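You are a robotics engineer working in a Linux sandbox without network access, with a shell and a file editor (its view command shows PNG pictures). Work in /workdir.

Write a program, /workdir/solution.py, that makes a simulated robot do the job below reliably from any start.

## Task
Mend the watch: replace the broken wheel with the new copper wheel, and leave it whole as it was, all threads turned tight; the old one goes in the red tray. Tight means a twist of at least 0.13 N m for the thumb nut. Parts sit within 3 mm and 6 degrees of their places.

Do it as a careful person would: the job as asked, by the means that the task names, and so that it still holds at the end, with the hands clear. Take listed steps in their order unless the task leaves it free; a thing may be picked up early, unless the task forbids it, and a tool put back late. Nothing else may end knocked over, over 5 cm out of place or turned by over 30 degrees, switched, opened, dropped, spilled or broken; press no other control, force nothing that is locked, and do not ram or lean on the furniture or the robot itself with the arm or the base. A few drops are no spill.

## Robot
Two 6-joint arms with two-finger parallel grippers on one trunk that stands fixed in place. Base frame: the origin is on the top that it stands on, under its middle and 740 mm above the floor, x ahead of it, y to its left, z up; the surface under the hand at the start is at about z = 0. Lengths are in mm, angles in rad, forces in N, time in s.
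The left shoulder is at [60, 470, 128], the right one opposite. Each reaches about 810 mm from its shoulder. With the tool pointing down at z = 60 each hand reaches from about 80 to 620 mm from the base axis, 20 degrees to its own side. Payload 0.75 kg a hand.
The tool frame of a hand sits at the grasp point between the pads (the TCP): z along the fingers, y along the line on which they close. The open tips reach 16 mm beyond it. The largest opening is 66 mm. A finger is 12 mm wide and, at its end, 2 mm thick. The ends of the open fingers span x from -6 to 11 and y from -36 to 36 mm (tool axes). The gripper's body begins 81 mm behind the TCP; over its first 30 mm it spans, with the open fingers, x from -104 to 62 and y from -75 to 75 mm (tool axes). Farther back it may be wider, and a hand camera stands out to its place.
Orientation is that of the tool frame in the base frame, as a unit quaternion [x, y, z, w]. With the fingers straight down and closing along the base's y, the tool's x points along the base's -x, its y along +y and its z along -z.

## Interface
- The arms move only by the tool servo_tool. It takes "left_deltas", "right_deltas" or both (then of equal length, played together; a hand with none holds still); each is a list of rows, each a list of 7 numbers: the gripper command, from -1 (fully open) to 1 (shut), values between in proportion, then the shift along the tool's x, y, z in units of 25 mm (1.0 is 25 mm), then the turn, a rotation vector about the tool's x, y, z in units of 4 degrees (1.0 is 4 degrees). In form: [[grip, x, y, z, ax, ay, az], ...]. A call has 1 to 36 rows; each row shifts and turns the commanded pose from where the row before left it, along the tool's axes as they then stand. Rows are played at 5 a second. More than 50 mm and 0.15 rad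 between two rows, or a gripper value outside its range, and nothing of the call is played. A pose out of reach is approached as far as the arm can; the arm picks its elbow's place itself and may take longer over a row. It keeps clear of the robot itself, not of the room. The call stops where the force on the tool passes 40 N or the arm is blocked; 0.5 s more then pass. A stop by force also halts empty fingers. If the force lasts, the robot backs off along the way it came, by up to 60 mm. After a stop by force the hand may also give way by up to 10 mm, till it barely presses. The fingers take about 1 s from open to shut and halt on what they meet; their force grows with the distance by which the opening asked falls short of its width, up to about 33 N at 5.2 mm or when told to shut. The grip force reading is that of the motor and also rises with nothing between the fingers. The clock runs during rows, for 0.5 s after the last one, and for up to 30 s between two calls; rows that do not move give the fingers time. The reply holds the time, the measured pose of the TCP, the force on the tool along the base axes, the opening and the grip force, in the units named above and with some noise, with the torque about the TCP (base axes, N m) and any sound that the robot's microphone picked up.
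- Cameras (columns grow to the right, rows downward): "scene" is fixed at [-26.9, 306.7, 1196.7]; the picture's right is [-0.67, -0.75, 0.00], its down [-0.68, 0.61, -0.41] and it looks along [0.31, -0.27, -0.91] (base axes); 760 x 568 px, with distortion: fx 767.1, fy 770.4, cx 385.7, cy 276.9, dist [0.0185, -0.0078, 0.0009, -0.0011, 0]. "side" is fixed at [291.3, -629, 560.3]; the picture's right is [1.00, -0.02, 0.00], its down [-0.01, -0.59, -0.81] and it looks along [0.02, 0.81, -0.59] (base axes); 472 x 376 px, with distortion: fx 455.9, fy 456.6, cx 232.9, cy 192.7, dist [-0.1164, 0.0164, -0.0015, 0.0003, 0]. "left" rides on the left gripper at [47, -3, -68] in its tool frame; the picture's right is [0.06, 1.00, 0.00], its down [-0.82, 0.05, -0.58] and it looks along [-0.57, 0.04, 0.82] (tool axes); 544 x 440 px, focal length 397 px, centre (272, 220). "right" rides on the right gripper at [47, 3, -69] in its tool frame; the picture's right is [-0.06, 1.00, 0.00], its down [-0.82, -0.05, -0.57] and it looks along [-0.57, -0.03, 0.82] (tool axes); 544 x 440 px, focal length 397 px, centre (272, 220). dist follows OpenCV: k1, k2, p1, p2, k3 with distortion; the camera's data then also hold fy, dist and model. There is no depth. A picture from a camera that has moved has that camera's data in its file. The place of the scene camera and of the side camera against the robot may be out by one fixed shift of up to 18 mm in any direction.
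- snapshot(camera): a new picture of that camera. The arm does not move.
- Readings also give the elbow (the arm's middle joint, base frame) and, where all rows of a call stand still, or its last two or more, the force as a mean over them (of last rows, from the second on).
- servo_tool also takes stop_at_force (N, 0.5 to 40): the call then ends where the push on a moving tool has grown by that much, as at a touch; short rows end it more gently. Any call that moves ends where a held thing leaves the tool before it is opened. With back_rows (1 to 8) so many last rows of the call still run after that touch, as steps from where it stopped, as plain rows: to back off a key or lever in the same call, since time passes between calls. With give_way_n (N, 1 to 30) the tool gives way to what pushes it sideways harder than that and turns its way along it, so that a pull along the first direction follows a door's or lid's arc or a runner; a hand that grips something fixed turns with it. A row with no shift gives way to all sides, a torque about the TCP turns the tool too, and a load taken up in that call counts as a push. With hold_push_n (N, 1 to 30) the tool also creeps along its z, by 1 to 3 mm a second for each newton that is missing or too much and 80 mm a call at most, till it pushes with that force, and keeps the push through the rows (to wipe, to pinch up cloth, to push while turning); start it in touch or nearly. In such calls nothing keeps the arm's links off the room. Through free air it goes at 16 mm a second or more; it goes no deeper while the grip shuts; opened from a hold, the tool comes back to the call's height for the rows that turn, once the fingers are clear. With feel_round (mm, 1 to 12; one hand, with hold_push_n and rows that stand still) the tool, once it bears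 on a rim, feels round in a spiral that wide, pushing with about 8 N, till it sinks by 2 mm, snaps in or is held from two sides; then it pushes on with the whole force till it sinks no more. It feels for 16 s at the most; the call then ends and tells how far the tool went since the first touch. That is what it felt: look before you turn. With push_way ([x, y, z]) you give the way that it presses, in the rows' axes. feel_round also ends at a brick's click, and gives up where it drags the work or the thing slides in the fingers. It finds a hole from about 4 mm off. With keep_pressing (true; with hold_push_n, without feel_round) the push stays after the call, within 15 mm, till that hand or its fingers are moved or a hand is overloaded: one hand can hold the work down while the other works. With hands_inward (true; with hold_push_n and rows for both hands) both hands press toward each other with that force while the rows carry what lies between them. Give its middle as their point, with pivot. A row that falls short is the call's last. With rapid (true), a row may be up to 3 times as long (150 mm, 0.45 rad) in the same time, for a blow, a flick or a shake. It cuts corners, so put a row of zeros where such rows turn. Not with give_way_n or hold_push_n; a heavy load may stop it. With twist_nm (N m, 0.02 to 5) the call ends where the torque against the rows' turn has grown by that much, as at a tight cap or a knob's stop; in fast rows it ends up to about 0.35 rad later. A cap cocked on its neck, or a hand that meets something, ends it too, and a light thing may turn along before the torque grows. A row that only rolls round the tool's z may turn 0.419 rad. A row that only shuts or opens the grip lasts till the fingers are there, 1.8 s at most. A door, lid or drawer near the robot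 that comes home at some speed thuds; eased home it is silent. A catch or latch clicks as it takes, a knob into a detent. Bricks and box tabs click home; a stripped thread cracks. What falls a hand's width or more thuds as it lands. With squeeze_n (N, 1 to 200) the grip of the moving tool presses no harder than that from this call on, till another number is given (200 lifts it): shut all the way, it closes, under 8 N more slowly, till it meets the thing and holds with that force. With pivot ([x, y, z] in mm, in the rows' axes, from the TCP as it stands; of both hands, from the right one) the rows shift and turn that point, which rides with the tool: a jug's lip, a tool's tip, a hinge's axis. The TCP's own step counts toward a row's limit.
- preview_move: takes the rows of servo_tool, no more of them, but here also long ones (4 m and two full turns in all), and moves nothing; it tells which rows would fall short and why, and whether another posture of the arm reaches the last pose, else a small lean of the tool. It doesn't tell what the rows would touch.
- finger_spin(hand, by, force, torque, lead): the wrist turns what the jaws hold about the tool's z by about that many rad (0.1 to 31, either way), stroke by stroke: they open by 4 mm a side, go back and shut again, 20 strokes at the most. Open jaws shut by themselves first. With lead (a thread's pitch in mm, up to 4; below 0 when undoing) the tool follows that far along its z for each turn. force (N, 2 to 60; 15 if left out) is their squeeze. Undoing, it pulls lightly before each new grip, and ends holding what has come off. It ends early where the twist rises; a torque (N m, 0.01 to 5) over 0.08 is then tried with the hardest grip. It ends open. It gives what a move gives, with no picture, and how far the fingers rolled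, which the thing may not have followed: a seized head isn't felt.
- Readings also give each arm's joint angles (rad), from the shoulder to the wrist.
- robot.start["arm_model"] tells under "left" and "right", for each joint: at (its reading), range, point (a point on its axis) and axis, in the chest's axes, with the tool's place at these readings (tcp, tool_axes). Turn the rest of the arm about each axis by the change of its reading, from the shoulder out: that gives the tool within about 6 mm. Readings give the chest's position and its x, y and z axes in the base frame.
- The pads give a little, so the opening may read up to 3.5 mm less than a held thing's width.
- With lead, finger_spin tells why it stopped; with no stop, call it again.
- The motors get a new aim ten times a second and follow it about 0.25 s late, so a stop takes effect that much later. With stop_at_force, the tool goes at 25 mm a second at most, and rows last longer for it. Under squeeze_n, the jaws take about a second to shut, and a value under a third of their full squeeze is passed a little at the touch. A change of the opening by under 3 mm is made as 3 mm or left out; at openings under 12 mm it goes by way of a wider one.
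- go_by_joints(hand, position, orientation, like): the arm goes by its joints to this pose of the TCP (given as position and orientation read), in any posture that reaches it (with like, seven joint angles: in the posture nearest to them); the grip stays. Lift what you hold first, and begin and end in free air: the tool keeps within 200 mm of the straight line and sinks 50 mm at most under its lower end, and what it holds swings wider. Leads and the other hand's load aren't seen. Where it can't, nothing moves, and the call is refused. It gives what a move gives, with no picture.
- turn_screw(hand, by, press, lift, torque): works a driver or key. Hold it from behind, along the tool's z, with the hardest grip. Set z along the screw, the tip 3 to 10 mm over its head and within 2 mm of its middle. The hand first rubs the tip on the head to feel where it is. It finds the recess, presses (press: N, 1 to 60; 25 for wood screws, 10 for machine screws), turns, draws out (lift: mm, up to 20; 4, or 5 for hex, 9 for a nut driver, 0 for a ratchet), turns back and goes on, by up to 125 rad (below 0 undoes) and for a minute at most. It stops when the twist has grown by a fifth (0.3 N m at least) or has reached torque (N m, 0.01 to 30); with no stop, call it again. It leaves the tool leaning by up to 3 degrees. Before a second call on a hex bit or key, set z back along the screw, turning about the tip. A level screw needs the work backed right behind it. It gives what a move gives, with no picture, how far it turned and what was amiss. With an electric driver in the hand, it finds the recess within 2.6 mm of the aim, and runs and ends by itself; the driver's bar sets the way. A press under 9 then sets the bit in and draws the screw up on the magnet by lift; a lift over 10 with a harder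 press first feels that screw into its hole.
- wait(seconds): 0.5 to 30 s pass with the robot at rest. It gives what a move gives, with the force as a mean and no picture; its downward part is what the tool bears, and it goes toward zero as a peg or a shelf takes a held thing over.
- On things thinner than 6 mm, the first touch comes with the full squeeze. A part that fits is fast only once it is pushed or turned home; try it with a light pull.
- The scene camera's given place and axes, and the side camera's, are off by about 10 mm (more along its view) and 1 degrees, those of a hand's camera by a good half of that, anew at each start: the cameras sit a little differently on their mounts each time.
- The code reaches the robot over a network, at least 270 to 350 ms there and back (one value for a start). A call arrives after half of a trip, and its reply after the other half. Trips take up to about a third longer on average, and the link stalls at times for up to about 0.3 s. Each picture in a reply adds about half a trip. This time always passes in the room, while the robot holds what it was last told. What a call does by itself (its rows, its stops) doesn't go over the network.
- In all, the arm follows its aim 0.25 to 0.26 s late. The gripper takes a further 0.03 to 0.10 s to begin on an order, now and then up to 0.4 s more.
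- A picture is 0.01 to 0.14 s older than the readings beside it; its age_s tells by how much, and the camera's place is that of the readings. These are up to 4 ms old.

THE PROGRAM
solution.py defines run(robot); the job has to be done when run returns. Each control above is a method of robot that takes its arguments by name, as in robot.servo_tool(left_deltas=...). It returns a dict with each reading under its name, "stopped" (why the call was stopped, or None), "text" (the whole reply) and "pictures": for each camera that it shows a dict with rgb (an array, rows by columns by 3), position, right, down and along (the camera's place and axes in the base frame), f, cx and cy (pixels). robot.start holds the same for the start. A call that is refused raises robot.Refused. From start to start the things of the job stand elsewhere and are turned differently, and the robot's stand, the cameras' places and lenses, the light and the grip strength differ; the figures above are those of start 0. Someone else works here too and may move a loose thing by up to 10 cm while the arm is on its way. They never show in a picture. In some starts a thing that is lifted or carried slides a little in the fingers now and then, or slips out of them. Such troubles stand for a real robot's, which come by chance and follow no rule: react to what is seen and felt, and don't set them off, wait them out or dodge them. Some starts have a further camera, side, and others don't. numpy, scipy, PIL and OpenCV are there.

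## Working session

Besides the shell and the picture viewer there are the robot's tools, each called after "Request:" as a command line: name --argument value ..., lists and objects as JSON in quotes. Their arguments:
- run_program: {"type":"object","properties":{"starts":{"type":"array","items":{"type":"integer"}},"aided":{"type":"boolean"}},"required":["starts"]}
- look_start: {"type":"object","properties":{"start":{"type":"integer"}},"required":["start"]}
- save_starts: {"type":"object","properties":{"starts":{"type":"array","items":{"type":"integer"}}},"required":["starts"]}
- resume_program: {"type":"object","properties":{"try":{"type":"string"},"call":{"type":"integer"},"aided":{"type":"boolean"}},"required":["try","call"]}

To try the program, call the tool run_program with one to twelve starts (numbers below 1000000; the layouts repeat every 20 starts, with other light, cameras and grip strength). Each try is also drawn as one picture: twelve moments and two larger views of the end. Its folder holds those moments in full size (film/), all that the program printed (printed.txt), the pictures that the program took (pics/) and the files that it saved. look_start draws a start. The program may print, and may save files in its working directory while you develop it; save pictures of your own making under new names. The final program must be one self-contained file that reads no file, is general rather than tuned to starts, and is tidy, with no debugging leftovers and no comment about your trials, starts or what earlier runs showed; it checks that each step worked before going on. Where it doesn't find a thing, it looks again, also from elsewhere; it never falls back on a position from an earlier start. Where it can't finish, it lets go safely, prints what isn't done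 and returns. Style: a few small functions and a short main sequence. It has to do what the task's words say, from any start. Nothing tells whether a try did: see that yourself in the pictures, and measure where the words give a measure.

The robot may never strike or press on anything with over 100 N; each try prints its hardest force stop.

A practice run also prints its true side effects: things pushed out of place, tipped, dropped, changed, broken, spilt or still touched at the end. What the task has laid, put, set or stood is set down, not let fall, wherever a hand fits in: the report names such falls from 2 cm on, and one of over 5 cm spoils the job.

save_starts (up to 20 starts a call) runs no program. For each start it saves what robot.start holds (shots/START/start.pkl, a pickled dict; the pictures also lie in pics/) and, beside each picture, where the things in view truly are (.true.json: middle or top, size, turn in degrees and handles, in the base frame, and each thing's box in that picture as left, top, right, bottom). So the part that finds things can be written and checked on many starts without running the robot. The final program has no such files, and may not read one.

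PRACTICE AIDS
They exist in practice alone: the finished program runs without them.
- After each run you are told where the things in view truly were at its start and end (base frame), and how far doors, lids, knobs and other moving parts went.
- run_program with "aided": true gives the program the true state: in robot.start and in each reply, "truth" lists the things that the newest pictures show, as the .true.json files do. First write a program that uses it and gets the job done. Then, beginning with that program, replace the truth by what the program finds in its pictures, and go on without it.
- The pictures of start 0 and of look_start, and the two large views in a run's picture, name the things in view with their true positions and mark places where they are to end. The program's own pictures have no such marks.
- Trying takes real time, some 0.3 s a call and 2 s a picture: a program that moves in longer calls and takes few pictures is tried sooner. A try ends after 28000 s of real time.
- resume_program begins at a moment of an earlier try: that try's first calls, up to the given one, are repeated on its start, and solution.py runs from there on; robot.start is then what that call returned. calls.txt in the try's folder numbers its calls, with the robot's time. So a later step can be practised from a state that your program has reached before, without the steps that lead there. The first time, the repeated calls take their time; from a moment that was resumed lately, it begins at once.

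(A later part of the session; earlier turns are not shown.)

```bash
cd /workdir; cat src/d_arm.py src/e_parts.py
```

```text
# ---------------------------------------------------------------- arms

class Trouble(Exception):
    """A step did not work."""


JOINTS = [0, 1, 3, 4, 5, 6]
LEVERS = np.array([500, 500, 400, 200, 200, 100.0])
FRICTION = np.array([3.5, 14, 5.4, 2, 2, 3.2]) * 1e-3
ROLL = 2.95      # rad that the wrist may roll either way
STRETCH = 603    # the farthest that the wrist gets from the shoulder
REACH = 560      # how far out the hand works with ease
OPEN = 66


class Arm:
    """One arm, steered in the frame of the watch.

    The joints' readings are off, so every sight of the watch refits their offsets and the arm's
    place. The joints also sag and stick, so fine moves lead them by as much, which is refitted too.
    """

    def __init__(self, robot, side):
        self.robot, self.side = robot, side
        model, chest = robot.start["arm_model"][side], np.array(robot.start["chest position"])
        self.signs = np.ones(6) if side == "left" else np.array([-1, 1, 1, -1, 1, -1])
        self.zero = np.array(model["at"])[JOINTS] * self.signs
        self.pivots = np.array(model["point"])[JOINTS] + chest
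        self.axes = np.array(model["axis"])[JOINTS] * self.signs[:, None]
        self.axes /= norm(self.axes, axis=1)[:, None]
        self.tool_at_zero = pose(model["tcp"] + chest, Rotation.from_matrix(np.transpose(model["tool_axes"])).as_matrix())
        self.home = pointing_down(self.pivots[0] * [1, 1, 0] + [260, 0, 190], 0)
        self.sag, self.friction = np.array([0, 20, 5.6, 0, 0, 0]) * 1e-3, FRICTION
        self.base, self.offsets = np.eye(4), np.zeros(6)
        self.doubt = spread([0.035] * 6, 0, 0, 2, 0.003, 0.003, 0, [0.008] * 3)
        self.load, self.held, self.width = None, None, OPEN
        self.note(robot.start)
        self.command, self.anchored = self.reading, False
        self.mount = inv(self.reading) @ camera_of(robot.start["pictures"][side])

    # -- kinematics

    def forward(self, joints, slopes=False):
        frame, axes, pivots = np.eye(4), [], []
        for axis, pivot, angle in zip(self.axes, self.pivots, joints - self.zero):
            axes.append(frame[:3, :3] @ axis)
            pivots.append(place(frame, pivot))
            turn = cv2.Rodrigues(axis * angle)[0]
            frame = frame @ pose(pivot - turn @ pivot, turn)
        frame = frame @ self.tool_at_zero
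        return (frame, np.hstack([np.cross(axes, frame[:3, 3] - pivots), axes]).T) if slopes else frame

    def inverse(self, goal, joints):
        """The joints for a pose, drawn in towards the shoulder if it is too far."""
        wrist = place(goal @ inv(self.tool_at_zero), self.pivots[4]) - self.pivots[1]
        excess = max(0, 1 - np.sqrt(STRETCH ** 2 - wrist[2] ** 2) / norm(wrist[:2]))
        goal = pose(-excess * wrist * [1, 1, 0]) @ goal
        for _ in range(40):
            frame, slopes = self.forward(joints, True)
            step = np.linalg.solve(slopes, gap(frame, goal))
            joints = joints + step * min(1.0, 0.3 / (abs(step).max() + 1e-12))
            joints[2] = max(joints[2], 0.3)
            if abs(step).max() < 1e-6:
                break
        return joints

    def joints_for(self, tool):
        """The readings at which the tool truly has this pose."""
        return self.inverse(inv(self.base) @ tool, self.joints + self.offsets) - self.offsets

    def lag(self, joints):
        """How far the joints sag and stick there. After a stop the robot makes up for the sag itself."""
        scale = np.ones(6)
        scale[1] = norm((self.forward(joints)[:3, 3] - self.pivots[0])[:2]) / 500
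        return scale * self.sag * self.anchored, scale * self.friction

    def holding(self, joints):
        """The commanded pose that holds these joints without pushing."""
        return self.forward(joints - self.lag(joints)[0])

    @property
    def tool(self):
        return self.base @ self.forward(self.joints + self.offsets)

    @property
    def tips(self):
        return place(self.tool, TIP * UP)

    @property
    def shoulder(self):
        return place(self.base, self.pivots[0]) * [1, 1, 0]

    def reach(self, points):
        return norm((points - self.shoulder)[..., :2], axis=-1)

    # -- readings and pictures

    def note(self, reply):
        """Take the readings; the tool's pose sharpens those of the joints."""
        self.reply, self.opening = reply, reply[self.side + "_opening"]
        self.reading = pose(reply[self.side + "_position"], Rotation.from_quat(reply[self.side + "_orientation"]).as_matrix())
        coarse = np.array(reply[self.side + "_joint angles"])[JOINTS] * self.signs
        frame, slopes = self.forward(coarse, True)
        weight = np.array([15, 15, 15, 1500, 1500, 1500.0])
        self.joints = coarse + np.linalg.lstsq(np.vstack([slopes * weight[:, None], 1500 * np.eye(6)]),
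                                               np.r_[gap(frame, self.reading) * weight, np.zeros(6)], rcond=None)[0]

    def look(self):
        view = View(self.robot.snapshot(camera=self.side)["pictures"][self.side], self.tool @ self.mount)
        for side in (1, -1):
            view.hide(place(self.tool, finger_hull(self.opening, side)))
        return view

    def find_mount(self):
        """Fix where the camera sits on the hand from the outline of the open fingers."""
        view = View(self.robot.snapshot(camera=self.side)["pictures"][self.side], self.mount)
        stages = staged(finger_edges(self.opening), 60, 45, 30, 20, 12, 8, 5, 3, 2)
        tips = best(fit(view, stages, pose((x, y, TIP + z)), spread([8] * 3, [0.007] * 3))
                    for x in (-7, 0, 7) for y in (-7, 0, 7) for z in (-8, 0, 8))
        if tips.share < 0.7:
            raise Trouble(f"the {self.side} camera does not show the fingers")
        self.mount = pose(TIP * UP) @ inv(tips.pose) @ self.mount

    def loosen(self, slack):
        """Allow for the watch having slid by about this much."""
        self.doubt = self.doubt + spread([0] * 6, slack, slack, 0, 0, 0, min(slack / 100, 0.05), [0] * 3)

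    def corrected(self, change):
        """Joint offsets, base and camera mount after this change of them."""
        about_tips = pose(TIP * UP, change[12:]) @ pose(-TIP * UP)
        return self.offsets + change[:6], pose(change[6:9], change[9:12]) @ self.base, about_tips @ self.mount

    def sight(self, view, stages, share, starts):
        """Find this share of the watch's edges in a view, and correct the arm by them (a Kalman filter)."""
        def apparent(change):
            offsets, base, mount = self.corrected(change)
            return gap(np.eye(4), view.camera @ inv(base @ self.forward(self.joints + offsets) @ mount))

        doubt = self.doubt + spread([0.001] * 6, 0.5, 0.5, 0.1, 0, 0, 0.002, [0] * 3)
        slope = np.array([apparent(1e-5 * axis) for axis in np.eye(15)]).T / 1e-5
        expected = slope @ doubt @ slope.T
        seen = best((fit(view, stages, np.eye(4), expected, start) for start in starts), share + 0.15)
        if seen.count < 50 or seen.share < share:
            return False
        gain, change = doubt @ slope.T @ inv(expected), np.zeros(15)
        self.doubt = doubt - gain @ (expected - seen.doubt) @ gain.T
        for _ in range(3):
            change += gain @ (gap(np.eye(4), seen.pose) - apparent(change))
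        self.offsets, self.base, self.mount = self.corrected(change)
        view.camera = self.tool @ self.mount
        return True

    # -- motion

    def play(self, commands, **options):
        """Send the commanded pose through these poses, one a row. Tells whether it ran to the end."""
        for first in range(0, len(commands), 36):
            path = [self.command] + commands[first:first + 36]
            steps = [gap(np.eye(4), inv(a) @ b) for a, b in zip(path, path[1:])]
            rows = [np.r_[1 - 2 * self.width / OPEN, step[:3] / 25, np.degrees(step[3:]) / 4].tolist() for step in steps]
            reply = self.robot.servo_tool(**{self.side + "_deltas": rows}, **options)
            self.command, stopped = path[-1], reply["stopped"] or ""
            self.note(reply)
            if stopped:
                self.command, self.anchored = self.forward(self.joints), False
            if self.load and ("left the tool" in stopped or self.opening < self.load.width - 5):
                part, self.load = self.load, None
                fallen = self.tool @ self.held
                part.pose, part.astray = upright(fallen[:3, 3] * [1, 1, 0], heading(fallen)), True
                raise Trouble(f"the {part.name} slipped out of the fingers")
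            if stopped and "twist_nm" not in options:
                raise Trouble(f"the {self.side} arm was stopped: {stopped}")
            if stopped:
                return False
        return True

    def anchor(self):
        """Tell the arm its commanded pose outright: the sum of the rows drifts, and a stop loses it."""
        if not self.anchored:
            self.anchored = True
            self.command = self.holding(self.joints)
        self.note(self.robot.go_by_joints(hand=self.side, position=self.command[:3, 3].tolist(),
                                          orientation=Rotation.from_matrix(self.command[:3, :3]).as_quat().tolist(),
                                          like=self.reply[self.side + "_joint angles"]))

    def go(self, tool, stride=20.0):
        """Move straight to a pose, give or take some millimetres, rolling the way the wrist allows."""
        first, last = self.inverse(self.command, self.joints), self.joints_for(tool)
        unrolled = first[5] + last[0] - first[0]
        roll = np.clip(wrap(last[5], 2 * np.pi), -ROLL, ROLL) - unrolled
        step = gap(self.command, self.holding(np.r_[last[:5], unrolled]))
        rows = int(max(norm(step[:3]) / stride, (norm(step[3:]) + abs(roll)) / 0.13)) + 1
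        commands, joints = [], first
        for share in np.linspace(0, 1, rows + 1)[1:]:
            joints = self.inverse(nudged(self.command, step * share), joints)
            commands.append(self.forward(joints + [0, 0, 0, 0, 0, share * roll]))
        self.play(commands + commands[-1:])

    def rise(self, height):
        """Go straight up to this height of the fingertips, and set the tool upright on the way."""
        if self.tips[2] < height - 12:
            self.go(pointing_down([*self.tips[:2], height], heading(self.tool) + 180))
        if not self.anchored:
            self.anchor()

    def travel(self, tool, height):
        """Go up to this height of the fingertips, across, and down to a pose."""
        drop, step = height - place(tool, TIP * UP)[2], gap(self.tool, tool)
        if norm(step[:2]) > 25 or norm(step[3:]) > 0.3:
            self.rise(height)
            self.go(raised(tool, max(drop, 0)), 30)
            self.anchor()
            if drop < 5:
                return
        self.go(tool, 30)

    def glide(self, tool, free=True):
        """Move straight and gently, leading each joint by its friction. Moves in free air refit the lead."""
        start, first, goal = self.tool, self.joints, self.joints_for(tool)
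        step, (sag, friction) = gap(start, tool), self.lag(goal)
        way = np.sign(goal - first) * (abs(goal - first) * LEVERS > 0.2)
        before, lead = self.inverse(self.command, first), way * friction
        aims = [before + share * (first + 0.75 * lead - sag - before) for share in (0.7, 1)]
        for share in np.sin(np.linspace(0, np.pi / 2, 7 + int(norm(step[:3]) / 6))[1:]):
            aims.append(self.joints_for(nudged(start, step * share)) + min(1, 0.75 + share / 2) * lead - sag)
        self.play([self.forward(aim) for aim in aims + [aims[-1], goal - sag]])
        if free and self.anchored:
            miss = abs(way) * np.clip(self.joints - goal, -0.012, 0.012)
            self.sag = self.sag + 0.3 * miss
            self.friction = np.clip(self.friction - 0.06 * way * miss, 0.5 * FRICTION, 1.6 * FRICTION)

    def settle(self, tool, level, upward, span=0):
        """Glide till the tool is within these tolerances, also at span from its axis."""
        for tries in range(7):
            miss, slack = gap(self.tool, tool), 1 + tries / 8
            high, leaning = abs(miss[2]) > upward * slack, norm(miss[3:5]) > 0.025 * slack
            if np.hypot(norm(miss[:2]), span * miss[5]) < level * slack and not high and not leaning:
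                break
            self.glide(tool if high else raised(tool, -miss[2]))

    def line_up(self, tool, span):
        """Come down to a pose till the drift of a descent is known. Gives the aim that cancels it."""
        aim = tool
        for tries in range(5):
            self.settle(raised(tool, 6), 0.6, 2.5, span)
            self.glide(aim, free=False)
            miss = gap(self.tool, tool) * [1, 1, 0, 0, 0, 1]
            aim = nudged(aim, 0.7 * miss)
            if np.hypot(norm(miss[:2]), span * miss[5]) < 0.6 + tries / 10:
                break
        return aim

    def roll(self, to, width, stride=0.41, shift=0.0, **options):
        """Set the fingers, stop pushing, shift upwards, and roll the wrist alone to this angle.

        No row before the roll may turn at all, or a twist stop would watch that row's axis.
        """
        self.width, turn = width, to - self.joints[5]
        still = pose(self.holding(self.joints)[:3, 3] + shift * UP, self.command[:3, :3])
        angles = np.linspace(0, turn, int(abs(turn) / stride) + 2)
        return self.play([self.command] + [still @ pose(turn=-UP * angle) for angle in angles], **options)

    def set_fingers(self, width):
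        self.width = min(width, OPEN)
        self.play([self.command])




# ---------------------------------------------------------------- parts

@dataclass(eq=False)
class Part:
    """A loose thing. Its own frame lies at the middle of its foot."""

    name: str
    looks: list                 # for each way that it can look, the stages that fit its edges
    patterns: list              # how to spot it, on the table first
    radius: float
    height: float
    period: float               # it looks the same after this turn
    width: float = 0            # between the shut fingers
    handle: tuple = (0, 0, 3)   # where the fingertips go
    seat: np.ndarray = None     # its place in the watch
    depth: float = 0            # how far above the seat it comes free
    facing: float = 0           # where the hand's camera looks when the part is gripped at its seat
    pose: np.ndarray = None
    astray: bool = False        # whether it was lost hold of, and may lie anywhere and aslant

    def at(self, frame, within=3):
        return norm(gap(self.pose, frame)[:3]) < within

    @property
    def mounted(self):
        """Whether it is on its post."""
        if self.seat is None:
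            return False
        miss = gap(self.seat, self.pose)
        return norm(miss[:2]) < 3 and -4 < miss[2] < self.depth - 2

    def hull(self, frame):
        """Points round its edges and foot when it has this pose."""
        edges = np.concatenate([curve.points for curve in self.looks[0][0][0]])
        return place(frame, np.r_[edges, edges * [1, 1, 0]])

    def fit(self, view, guess, doubt, start=None):
        return best((fit(view, stages, guess, doubt, start) for stages in self.looks), 0.8)

    def turned(self, frame, degrees):
        """The pose that looks the same as frame and heads most nearly this way."""
        return frame @ upright((0, 0, 0), self.period * round(wrap(degrees - heading(frame)) / self.period))


def patch(colour, radius):
    """The patterns that spot a round patch of colour."""
    return [[(0, 0.85 * radius, colour), (radius + 6, radius + 12, -colour)]]


def small_part(name, curves, colour, body, *sizes, **details):
    return Part(name, [staged(curves, 14, 8, 4, 3)], patch(colour, body), *sizes, **details)


def thumb_nut(stud):
    """Its edge is knurled, and its wall may mirror the ground so that only the top stands out."""
    looks = [staged([circle(10.1, 10.2, -WARM, 100, wall)], 14, 8, 5, 4.5) for wall in (10.2, 0)]
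    return Part("thumb nut", looks, patch(WARM, 10), 11, 10, 1, width=19.5,
                seat=upright(polar(72, stud, 40)), depth=10, facing=stud)


def wheel(name, colour, **details):
    return small_part(name, [cogs(20, colour)], colour, 20, 22, 9, 18, width=13, handle=(0, 0, 8),
                      seat=upright(polar(44, 105, 11.8), 6), depth=15, facing=-75, **details)


def watch_parts():
    """The cap, the minute hand, the hour hand, the three nuts and the dial."""
    cap = small_part("cap", [circle(7.85, 8.9, -WARM, 80, 8.9)], WARM, 8, 8, 12, 1, width=14.8,
                     seat=upright(62 * UP), depth=6)
    minute = small_part("minute hand", hand_shape(-WARM, 47, 50.5, 4.8, 58.7), -WARM, 9, 50, 10, 360, width=17.5,
                        seat=upright(51 * UP), depth=17)
    hour = small_part("hour hand", hand_shape(-BRIGHT, 27.4, 33.1, 7.3, 45.3), -BRIGHT, 9, 40, 10, 360, width=17.5,
                      seat=upright(41 * UP, -120), depth=27, facing=-90)
    cream = 2 * WARM + BRIGHT
    dial = Part("dial", [dial_stages(8)], [[(46, 82, cream), (92, 104, -cream)], WATCH_RINGS], 86, 8, 360,
                width=44.6, handle=(0, 63, 2.5), seat=upright(32 * UP), depth=16)
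    return [cap, minute, hour, *map(thumb_nut, STUDS), dial]


def find(view, part, half, levels):
    """Fit a part in a view: where it is thought to be, or else within half of there on one of these levels."""
    tilt = 0.2 if part.astray and part.period > 1 else 0.015

    def trial(guess, depth):
        found = part.fit(view, guess, spread(5, 5, depth, tilt, tilt, 0.15))
        return found._replace(share=0.0) if abs(found.pose[2, 3] - guess[2, 3]) > 3 * depth or found.count < 35 else found

    found = trial(part.pose, 3)
    if found.share < 0.65 or part.seat is None:
        middle = part.height / 2 * UP
        turns = heading(part.pose) + np.arange(0, part.period, 15 if part.period > 90 else 6)
        places = [spot - middle for level in levels for rings in part.patterns
                  for spot in spots(view, rings, [*part.pose[:2, 3], level] + middle, half)]
        found = best([found] + [trial(upright(foot, turn), 4) for foot in places for turn in turns])
    if found.share > 0.5:
        part.pose = found.pose
    return found.share > 0.5
```

```bash
cd /workdir; cat src/f_bench.py src/g_job.py
```

```text
# ---------------------------------------------------------------- looking

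HIGH = 98   # fingertips at this height carry a part clear over the watch
LOW = 50    # and at this one over all else
BOARD = 115
CELL = 4
LEVELS = (0, 12, 28, 44, 58)   # the heights at which a part may lie on the watch


def shifts(most, step):
    ticks = range(-most, most + 1, step)
    return sorted((pose((x, y, 0)) for x in ticks for y in ticks), key=lambda shift: norm(shift[:2, 3]))


NEARBY = shifts(6, 3)


class Bench:
    """The arms and what they know: where the watch and the parts are, and where the table is bare."""

    def __init__(self, robot):
        self.robot = robot
        self.arms = [Arm(robot, "left"), Arm(robot, "right")]
        self.scene_frame = np.eye(4)
        self.stack = watch_parts()
        self.cap, self.minute, self.hour, *self.nuts, self.dial = self.stack
        self.old, self.new = wheel("broken wheel", -RED), wheel("copper wheel", RED)
        self.tray = Part("red tray", [staged(tray_shape(), 24, 12, 6, 3)], [[(0, 36, RED), (66, 74, -RED)]], 64, 20, 180)
        self.things = [*self.stack, self.old, self.new, self.tray]
        for part in self.things:
            part.pose = upright((0, 0, 0)) if part.seat is None else part.seat
        self.post_turn = 0.0
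        self.cells, self.bare, self.booked = None, False, {}

    def use(self, arm):
        """Send the arms other than this one home."""
        for other in self.arms:
            home = other.base @ other.home
            if other is not arm and norm(gap(other.tool, home)[:3]) > 40:
                other.rise(HIGH)
                other.go(home, 40)
        return arm

    def arm_for(self, point, wanted=None):
        return wanted if wanted and wanted.reach(point) < REACH + 15 else min(self.arms, key=lambda arm: arm.reach(point))

    def overviews(self):
        """Views of the table: by the fixed camera with the arms out of its way, and then by the hands."""
        self.use(None)
        picture = self.robot.snapshot(camera="scene")["pictures"]["scene"]
        yield View(picture, self.scene_frame @ camera_of(picture))
        for x, y in ((170, 270), (170, 70), (330, 270)):
            for arm in self.arms:
                self.use(arm).travel(arm.base @ pointing_down((x, y * np.sign(arm.pivots[0, 1]), 190), 0), HIGH)
                yield arm.look()

    # -- the watch

    def find_watch(self):
        """Find the watch and the red mark at XII from afar, and make its frame the one to work in."""
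        for view in self.overviews():
            for centre in spots(view, WATCH_RINGS, place(self.scene_frame, (330, 0, 40)), 300):
                ring = view.sample(view.project(centre + polar([[67], [70], [73]], np.arange(360))))
                mark = gaussian_filter1d(np.log(ring).mean(0) @ CRIMSON, 2, mode="wrap")
                guess = upright(centre - 40 * UP, mark.argmax())
                found = fit(view, dial_stages(40)[2:], guess, spread(4, 4, 1, 0.01, 0.01, 0.06))
                if found.share > 0.28 and mark.max() > np.median(mark) + 0.08:
                    change = inv(upright(found.pose[:3, 3] * [1, 1, 0], heading(found.pose)))
                    self.scene_frame = change @ self.scene_frame
                    for arm in self.arms:
                        arm.base = change @ arm.base
                    return
        raise Trouble("the watch is not to be seen")

    def watch_views(self, arm):
        """Views of the whole watch from three sides and from above."""
        towards = np.degrees(np.arctan2(*-arm.shoulder[1::-1]))
        arm.width = OPEN
        for turn, back, height in ((0, 70, 130), (-70, 50, 110), (70, 50, 110), (0, 0, 110)):
            self.use(arm).travel(pointing_down(polar(-back, towards + turn, height), towards + turn), height)
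            yield arm.look()

    def calibrate(self, arm):
        arm.loosen(20)
        for view in self.watch_views(arm):
            starts = [None] + [upright(centre - 40 * UP, twist) for centre in spots(view, WATCH_RINGS, 40 * UP, 70, 1)
                               for twist in (0, -8, 8)]
            if not arm.sight(view, dial_stages(40), 0.7, starts + NEARBY):
                raise Trouble(f"the {arm.side} camera does not find the dial")

    def landmarks(self, arm):
        """The edges of the watch that are in sight, and the share of them that has to be found."""
        if self.dial.mounted and not self.dial.astray:
            return dial_stages(40)[1:], 0.7
        wheel = moved(CENTRE_WHEEL, upright((0, 0, 0), self.post_turn))
        return staged(wheel if arm.load is self.dial else wheel + CASE, 10, 5, 3, 2), 0.42

    def observe(self, arm, needed=True):
        """A view by the arm's camera. It measures the load and, over the watch, corrects the arm."""
        view = arm.look()
        if arm.load:
            self.gauge(arm, view)
        if norm(arm.tips[:2]) > 95:
            return view
        for slack, starts in ((1, NEARBY), (10, shifts(24, 4))):
            doubt = arm.doubt
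            arm.loosen(slack)
            if arm.sight(view, *self.landmarks(arm), starts):
                return view
            arm.doubt = doubt
        if needed:
            raise Trouble("the watch is not where it was")
        return view

    def gauge(self, arm, view):
        """Measure how the load sits in the fingers, and leave it out of the view. Tells whether it was seen."""
        part, axes, guess = arm.load, np.kron(np.eye(2), arm.tool[:3, :3]), arm.tool @ arm.held
        doubt = spread(3, 3, 3, 0.03, 0.03, 0.05) if part is self.dial else spread(2, 0.4, 1.2, 0.01, 0.03, 0.06)
        starts = [raised(guess, -slide) for slide in (0, 3, 6)] + [shift @ guess for shift in NEARBY[1:9]]
        starts += [guess @ upright((0, 0, 0), turn) for turn in (-8, 8, -16, 16, -24, 24) if part.period == 360]
        found = best((part.fit(view, guess, axes @ doubt @ axes.T, start) for start in starts), 0.75)
        if found.share > 0.45:
            arm.held = inv(arm.tool) @ found.pose
        if part is not self.dial:
            view.hide(part.hull(arm.tool @ arm.held))
        return found.share > 0.45

    # -- the table

    def survey(self, view):
        """Note which cells of the table are bare in this view."""
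        self.cells, colours, seen = view.from_above(np.zeros(3), 520, CELL)
        watch = (abs(self.cells[..., :2]).max(-1) < BOARD) | (norm(self.cells - [135, 0, 0], axis=-1) < 45)
        seen &= norm(self.cells - view.camera[:3, 3], axis=-1) < 1.7 * view.camera[2, 3]
        sample = seen & ~watch & (norm(self.cells, axis=-1) < 330)
        if sample.any():
            tint = colours - np.median(colours[sample], axis=0)
            plain = (abs(tint @ WARM) < 0.13) & (abs(tint @ RED) < 0.13) & (tint @ BRIGHT > -0.6)
            plain &= abs((tint - cv2.blur(tint, (3, 3))) @ BRIGHT) < 0.1
            self.bare = np.where(seen, plain, self.bare) & ~watch

    def room_for(self, part, arms, margin):
        """The cells where these arms can stand a part, with this margin round it and the fingers."""
        room = max(part.radius, 18) + margin
        free = distance_transform_edt(self.bare) * CELL > room
        others = [(thing.pose[:3, 3], thing.radius) for thing in self.things if thing is not part and thing.pose[2, 3] < 8]
        others += [(spot, thing.radius) for thing, spot in self.booked.items() if thing is not part]
        for centre, radius in others:
            free &= norm((self.cells - centre)[..., :2], axis=-1) > room + radius
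        for arm in arms:
            ahead = place(inv(arm.base), self.cells)[..., 0]
            free &= (arm.reach(self.cells) > 240) & (arm.reach(self.cells) < REACH - 5) & (ahead > 120) & (ahead < 440)
        return self.cells[free]

    def book(self, part, arms):
        """Book the free spot nearest to a part's seat, looking the table over till there is one."""
        views = self.overviews()
        while not len(cells := self.room_for(part, arms, 14)) and (view := next(views, None)):
            self.survey(view)
        if not len(cells) and not len(cells := self.room_for(part, arms, 3)):
            raise Trouble(f"there is no room on the table for the {part.name}")
        self.booked[part] = cells[norm(cells - part.seat[:3, 3], axis=1).argmin()]

    # -- the parts

    def guesses(self, part):
        """Poses within reach at which the overviews show something like a part."""
        last, middle = part.pose, part.height / 2 * UP
        for view in self.overviews():
            for spot in spots(view, part.patterns[0], last[:3, 3] * [1, 1, 0] + middle, 200 if part in self.stack else 480, 3):
                guess = upright(spot - middle, heading(last))
                taken = any(thing.at(guess, 15) for thing in self.things if thing is not part)
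                if abs(spot[:2]).max() > BOARD - 10 and self.arm_for(spot).reach(spot) < REACH + 30 and not taken:
                    yield guess

    def glimpses(self, part):
        """Poses at which a part seems to lie on the watch."""
        for view in self.watch_views(self.arm_for(np.zeros(3))):
            trial = replace(part, pose=upright((0, 0, 0), heading(part.pose)))
            if find(self.without_others(view, part), trial, BOARD, LEVELS):
                yield trial.pose

    def without_others(self, view, part):
        """The view with the other small parts left out, which could be taken for this one."""
        for thing in self.things:
            if thing is not part and thing.radius < 12:
                view.hide(thing.hull(thing.pose))
        return view

    def grip_for(self, arm, part, yaw=None):
        """The pose of the tool that grips a part where it is."""
        centre, offset = place(part.pose, part.handle), 1.0 if part in self.nuts and part.mounted else 2.5
        if yaw is None:
            yaw = self.yaw_for(arm, part)
        beyond = wrap(arm.joints_for(pointing_down(centre, yaw))[5], 2 * np.pi)
        yaw -= np.degrees(beyond - np.clip(beyond, -ROLL, ROLL))
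        lean = np.cross(centre - arm.shoulder, UP) / arm.reach(centre) * np.interp(arm.reach(centre), [565, 580], [0, 0.04])
        return pose(centre, lean + part.astray * np.cross(UP, part.pose[:3, 2])) @ pointing_down(polar(offset, yaw), yaw)

    def yaw_for(self, arm, part):
        """Where the hand's camera looks in the grip. Near the watch the fingers shut along its rim."""
        if part.period == 360:
            return part.facing + heading(part.pose) - heading(part.seat)
        if part.mounted:
            return part.facing
        x, y = part.pose[:2, 3]
        return np.degrees(np.arctan2(y, x)) if np.hypot(x, y) < BOARD else heading(arm.base)

    def hover(self, arm, part, height, needed=True):
        """Bring the hand this high over the place where a part is thought to be, and look, past any load."""
        if not arm.load:
            arm.width = part.width + 15 if 0 < part.width < 30 else OPEN
        aside = pose((height / 3 + (6 if part is self.tray else -9), 40 if arm.load else 0, 0))
        self.use(arm).travel(raised(self.grip_for(arm, part), height) @ aside, HIGH)
        return self.observe(arm, needed)

    def inspect(self, arm, part):
        """Look at a part on its post. The first look tells how it has to be turned in the end."""
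        untouched = part.pose is part.seat
        there = find(self.hover(arm, part, part.depth + 22), part, 3, [part.pose[2, 3]])
        if untouched:
            part.pose = part.seat = upright(part.seat[:3, 3], heading(part.pose))
        return there or untouched

    def search(self, arm, part, height):
        """Look for a loose part from this high above it."""
        distance = norm(part.pose[:2, 3])
        view = self.hover(arm, part, max(height, (HIGH - 12 - part.pose[2, 3]) * (distance < BOARD)), False)
        return find(self.without_others(view, part), part, 60, LEVELS if distance < BOARD + 45 else [0])

    def close_in(self, part, wanted):
        """Look for a part where it is thought to be. Gives the arm that hangs over it if it is there."""
        arm = self.arm_for(place(part.pose, part.handle), wanted)
        near = norm(arm.tips - place(part.pose, part.handle)) < 45
        for height in [100] if part is self.tray else [28] if near else [75, 28]:
            if part.mounted and not part.astray:
                return arm if self.inspect(arm, part) else None
            if not self.search(arm, part, height):
                return None
        return arm

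    def locate(self, part, wanted=None):
        """Find a part, also if it was moved or has fallen. Gives the arm that then hangs over it."""
        last = part.pose
        on_watch = self.glimpses(part) if part.astray and norm(last[:2, 3]) < BOARD + 60 else ()
        for guess in chain([last, upright(last[:3, 3] * [1, 1, 0], heading(last))], on_watch, self.guesses(part)):
            part.pose = guess
            arm = self.close_in(part, wanted)
            if arm:
                return arm
            part.pose = last
        raise Trouble(f"the {part.name} is not to be seen")


# ---------------------------------------------------------------- handling

THREAD = 6              # turns, of 1 mm each, that a nut has on its stud
STROKE = ROLL / np.pi   # turns in one sweep of the wrist
TIGHT = 0.18            # N m


class Job(Bench):
    """The steps of the work. Each checks itself, raises Trouble if it failed, and can then be tried again."""

    # -- holding

    def grasp(self, arm, part):
        tool = self.grip_for(arm, part)
        arm.settle(raised(tool, part.height + 2), 1.8, 4)
        arm.settle(tool, 1.2, 1.3)
        arm.set_fingers(0)
        self.hold(arm, part)

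    def hold(self, arm, part):
        """Check that the shut fingers have the part, which they have drawn to their middle."""
        if abs(arm.opening - part.width) > 2.5:
            raise Trouble(f"the fingers missed the {part.name}")
        held = inv(arm.tool) @ part.pose
        arm.load, arm.held = part, pose((0, -place(held, part.handle)[1], 0)) @ held

    def release(self, arm):
        """Stop pushing, open the fingers, and draw them off the part."""
        part, arm.load = arm.load, None
        stands = arm.tool @ arm.held
        part.pose, part.astray = upright(stands[:3, 3], heading(stands)), False
        arm.play([arm.holding(arm.joints)] * 2)
        arm.set_fingers(part.width + (22 if part is self.dial else 14))
        arm.glide(raised(arm.tool, 22))

    def lift(self, arm, height):
        """Draw the load straight up till its foot is at this height."""
        goal = raised(arm.tool, height - (arm.tool @ arm.held)[2, 3])
        for beyond in (5, 10, 15):
            if arm.tool[2, 3] < goal[2, 3]:
                arm.glide(raised(goal, beyond), free=False)
        if arm.tool[2, 3] < goal[2, 3]:
            raise Trouble(f"the {arm.load.name} does not come free")

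    def unsnap(self, arm):
        """Pull the cap off its pin. If the watch does not stay behind, stand it down again."""
        gripping = arm.tool
        try:
            self.lift(arm, self.cap.seat[2, 3] + self.cap.depth + 2)
            self.observe(arm)
        except Trouble:
            if arm.load:
                arm.glide(gripping, free=False)
            raise

    def take(self, part, wanted=None):
        """Take a part off the watch, or up from wherever it lies. Gives the arm that holds it."""
        arm = self.locate(part, wanted)
        free = part.seat[2, 3] + part.depth if part.mounted else part.pose[2, 3] + 3
        self.grasp(arm, part)
        if part.mounted and part in self.nuts:
            self.unscrew(arm, part)
        if part.mounted and part is self.cap:
            self.unsnap(arm)
        self.lift(arm, free + 2)
        part.pose = raised(part.pose, 200)
        if not self.gauge(arm, arm.look()):
            raise Trouble(f"the {part.name} does not sit well in the fingers")
        return arm

    def carry(self, arm, tool):
        """Carry the load to a pose, as low as the things on the way allow."""
        way = np.linspace((arm.tool @ arm.held)[:2, 3], (tool @ arm.held)[:2, 3], 30)
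        self.use(arm).travel(tool, HIGH if norm(way, axis=1).min() < BOARD + arm.load.radius else LOW)

    def tool_over(self, arm, point):
        return upright(point, heading(pointing_down((0, 0, 0), heading(arm.base)) @ arm.held)) @ inv(arm.held)

    def set_down(self, arm, point):
        """Stand the load on a point, by touch."""
        self.carry(arm, raised(self.tool_over(arm, point), 24))
        self.observe(arm)
        tool = self.tool_over(arm, point)
        arm.glide(raised(tool, 7))
        for depth in (-4, -9, -14):
            arm.glide(raised(tool, depth), free=False)
            height = arm.tool[2, 3] - tool[2, 3]
            if height > depth + 2.5 and (height < 5 or depth < -4):
                break
        if height > 7:
            self.bare = self.bare & (norm((self.cells - point)[..., :2], axis=-1) > 20)
            self.booked.pop(arm.load, None)
            self.lift(arm, LOW - 15)
            raise Trouble(f"something is in the way of the {arm.load.name}")
        self.release(arm)

    def park(self, arm, arms=None):
        """Stand the load on its booked spot, or on a new one if that is out of reach."""
        part, arms = arm.load, arms or [arm]
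        if part not in self.booked or any(each.reach(self.booked[part]) > REACH for each in arms):
            self.book(part, arms)
        self.set_down(arm, self.booked[part])

    def fetch(self, part, arm):
        """Get a part into this arm's fingers, by way of the table if only the other arm reaches it."""
        first = self.take(part, arm)
        if first is not arm:
            self.park(first, self.arms)
            if self.take(part, arm) is not arm:
                raise Trouble(f"the {part.name} lies out of the {arm.side} arm's reach")

    # -- nuts

    def regrip(self, arm, nut, roll):
        """Open the fingers, roll the wrist back, and centre it on the nut."""
        arm.load = None
        arm.roll(roll, nut.width + 14)
        arm.settle(self.grip_for(arm, nut, heading(arm.tool) + 180), 2, 1.5)

    def stroke(self, arm, nut, way, **options):
        """Turn a nut by one sweep of the wrist, up (1) or down (-1). Tells whether it turned to the end."""
        self.regrip(arm, nut, -way * ROLL)
        ending = way < 0 and nut.at(nut.seat, 1.1)
        done = arm.roll(way * ROLL, 0, 0.2 if ending else 0.41, 1 if way > 0 else -4, **options)
        height = nut.pose[2, 3] - nut.seat[2, 3] + way * (ROLL + way * arm.joints[5]) / (2 * np.pi)
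        nut.pose = raised(nut.seat, np.clip(height, 0, THREAD))
        self.hold(arm, nut)
        return done

    def unscrew(self, arm, nut):
        """Undo a nut till it is seen to stand above its thread."""
        for _ in range(3):
            for _ in range(int((THREAD + 0.4 - max(0, nut.pose[2, 3] - nut.seat[2, 3])) / STROKE) + 1):
                self.stroke(arm, nut, 1)
            self.observe(arm, needed=False)
            nut.pose = raised(nut.seat, (arm.tool @ arm.held)[2, 3] - nut.seat[2, 3])
            if nut.pose[2, 3] > nut.seat[2, 3] + THREAD - 1:
                return
        raise Trouble("a thumb nut does not come off")

    def withstands(self, arm, nut):
        """Twist a nut down slowly. Tells whether it withstood the full torque."""
        self.regrip(arm, nut, 0.0)
        turned = arm.roll(-0.9, 0, 0.03, -4, twist_nm=TIGHT)
        self.hold(arm, nut)
        return not turned

    def tighten(self, arm, nut):
        """Run a nut down till it bears, twist it tight, and try it once more."""
        for _ in range(11):
            if not self.stroke(arm, nut, -1, twist_nm=0.1) and self.withstands(arm, nut) and self.withstands(arm, nut):
                return
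        raise Trouble("a thumb nut does not get tight")

    # -- building up

    def rehearse(self, arm, part):
        """Look at the open case from where a part will be put in, and see how the centre wheel is turned."""
        tool = self.grip_for(arm, replace(part, pose=part.seat))
        self.use(arm).width = OPEN
        for height in (70, 40):
            arm.travel(raised(tool, height), HIGH)
            view = arm.look()
            if not arm.sight(view, staged(CASE, 14, 8, 4, 2), 0.5, NEARBY + shifts(24, 6)):
                arm.loosen(10)
                raise Trouble("the open case is not to be seen")
            found = best(fit(view, staged(CENTRE_WHEEL, 6, 3, 2), upright((0, 0, 0), self.post_turn + turn),
                             spread(0.5, 0.5, 0.5, 0.005, 0.005, 0.1)) for turn in (0, -7.5, 7.5, -15, 15))
            if found.share > 0.5:
                self.post_turn = heading(found.pose)

    def aim(self, arm, goal):
        """The pose of the tool that brings the load to a goal, or to one that looks the same."""
        part = arm.load
        if part.period < 360:
            goal = part.turned(goal, heading(pointing_down((0, 0, 0), part.facing) @ arm.held))
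        return goal @ inv(arm.held)

    def lower(self, arm, tool, depth):
        """Push the load gently over its post and home. Tells whether it went."""
        snaps = arm.load is self.cap
        for beyond in (-4, -8, -12, -16, -20, -24) if snaps else (depth - 7, -4, -8)[int(depth < 8):]:
            arm.glide(raised(tool, beyond), free=False)
            height = arm.tool[2, 3] - tool[2, 3]
            if "snap" in (arm.reply.get("heard") or "") if snaps else height < 2 and beyond < 0:
                return True
            if height > depth - (0.5 if snaps else 1.5):
                return False
        return False

    def insert(self, arm, goal):
        """Measure the load and the watch from just above, and lower the load to its goal."""
        part = arm.load
        depth = part.seat[2, 3] + part.depth - goal[2, 3]
        self.carry(arm, raised(self.aim(arm, goal), depth + 18))
        for _ in range(4):
            arm.glide(raised(self.aim(arm, goal), depth + 9), free=False)
            self.observe(arm)
            over = arm.line_up(raised(self.aim(arm, goal), depth + 3), 100 * (part is self.dial))
            if self.lower(arm, raised(over, -depth - 3), depth):
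                return
        self.lift(arm, goal[2, 3] + depth + 2)
        raise Trouble(f"the {part.name} does not go on")

    def check(self, arm, part, goal):
        """See that a part that was let go sits at its goal."""
        part.pose = goal = part.turned(goal, heading(part.pose))
        view = arm.look() if part is self.dial else self.hover(arm, part, 24)
        found = part.fit(view, goal, spread(0.8, 0.8, 3, 0.015, 0.015, 0.08))
        miss = gap(goal, found.pose)
        part.pose = found.pose
        if found.share < 0.35 or norm(miss[:2]) > 2 or not -3 < miss[2] < 1.6 or (part.period == 360 and abs(miss[5]) > 0.07):
            part.astray = True
            raise Trouble(f"the {part.name} does not sit in its place")

    # -- steps

    def prepare(self):
        """Learn the arms, find the things, and book a place on the table for each part."""
        for arm in self.arms:
            arm.anchor()
        self.use(None)
        for arm in self.arms:
            arm.find_mount()
        self.find_watch()
        for arm in self.arms:
            self.calibrate(arm)
        self.survey(next(self.overviews()))
        for thing in (self.tray, self.new):
            thing.pose = upright((0, 0, 0))
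            thing.pose = next(self.guesses(thing), thing.pose)
            if thing.at(np.eye(4)):
                raise Trouble(f"the {thing.name} is not to be seen")
        self.book(self.old, self.arms)
        self.booked[self.new] = self.booked[self.old]
        for part in (self.dial, self.minute, self.hour, self.cap, *self.nuts):
            self.book(part, [self.arm_for(place(part.seat, part.handle))])

    def take_off(self, part):
        self.park(self.take(part))

    def discard(self, part):
        arm = self.locate(self.tray)
        self.fetch(part, arm)
        if self.locate(self.tray, arm) is not arm:
            raise Trouble("the red tray was moved")
        self.set_down(arm, self.tray.pose[:3, 3] + 4 * UP)
        view = self.hover(arm, self.tray, 100)
        seen = find(view, self.tray, 60, [0]) and find(view, part, 40, [3])
        if not seen or any(abs(place(inv(self.tray.pose), part.pose[:3, 3])) > [35, 25, 9]):
            raise Trouble(f"the {part.name} does not lie in the red tray")

    def put_on(self, part):
        arm, goal = self.arm_for(place(part.seat, part.handle)), part.seat
        if part.astray:
            self.take_off(part)
        if not self.dial.mounted:
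            self.rehearse(arm, part)
        if part is self.new:
            goal = goal @ upright((0, 0, 0), -1.2 * self.post_turn)
        if part in self.nuts:
            goal = raised(goal, THREAD)
        self.fetch(part, arm)
        if part in (self.hour, self.minute):
            self.insert(arm, upright((0, 0, 0), self.post_turn) @ goal)
            if abs(self.post_turn) > 2:
                arm.glide(arm.tool @ arm.held @ upright((0, 0, 0), -self.post_turn) @ inv(arm.held), free=False)
                self.post_turn = 0.0
        else:
            self.insert(arm, goal)
        self.release(arm)
        self.check(arm, part, goal)

    def screw_on(self, nut):
        arm = self.arm_for(nut.seat[:3, 3])
        self.locate(nut, arm)
        if not nut.at(nut.seat, THREAD - 1):
            self.put_on(nut)
        self.grasp(arm, nut)
        self.tighten(arm, nut)
        self.release(arm)
        self.check(arm, nut, nut.seat)

    def withdraw(self):
        self.use(None)

    def free_hand(self, arm):
        """Leave a load on its post or stand it on the table, and bring the fingers clear."""
        part = arm.load
        if part and replace(part, pose=arm.tool @ arm.held).mounted:
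            self.release(arm)
            part.astray = True
        elif part:
            self.park(arm)
        elif arm.tips[2] < HIGH - 12:
            arm.set_fingers(max(33, arm.opening + 14))
            arm.glide(raised(arm.tool, 20), free=False)
        arm.rise(HIGH)

    def let_go(self):
        for arm in self.arms:
            for _ in range(3):
                with suppress(Trouble, self.robot.Refused):
                    self.free_hand(arm)
                    break

    def steps(self):
        return [(self.prepare,), *((self.take_off, part) for part in self.stack), (self.discard, self.old),
                (self.put_on, self.new), (self.put_on, self.dial), *((self.screw_on, nut) for nut in self.nuts),
                (self.put_on, self.hour), (self.put_on, self.minute), (self.put_on, self.cap), (self.withdraw,)]


def attempt(job, step, *parts):
    """Do a step, starting it afresh after trouble. Tells whether it worked."""
    for _ in range(5):
        try:
            step(*parts)
            return True
        except (Trouble, job.robot.Refused) as trouble:
            print(f"Trouble: {trouble}")
            job.let_go()
    return False


def run(robot):
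    job = Job(robot)
    steps = job.steps()
    while steps and attempt(job, *steps[0]):
        del steps[0]
    for step, *parts in steps:
        print("Not done:", step.__name__.replace("_", " "), *(part.name for part in parts))
```

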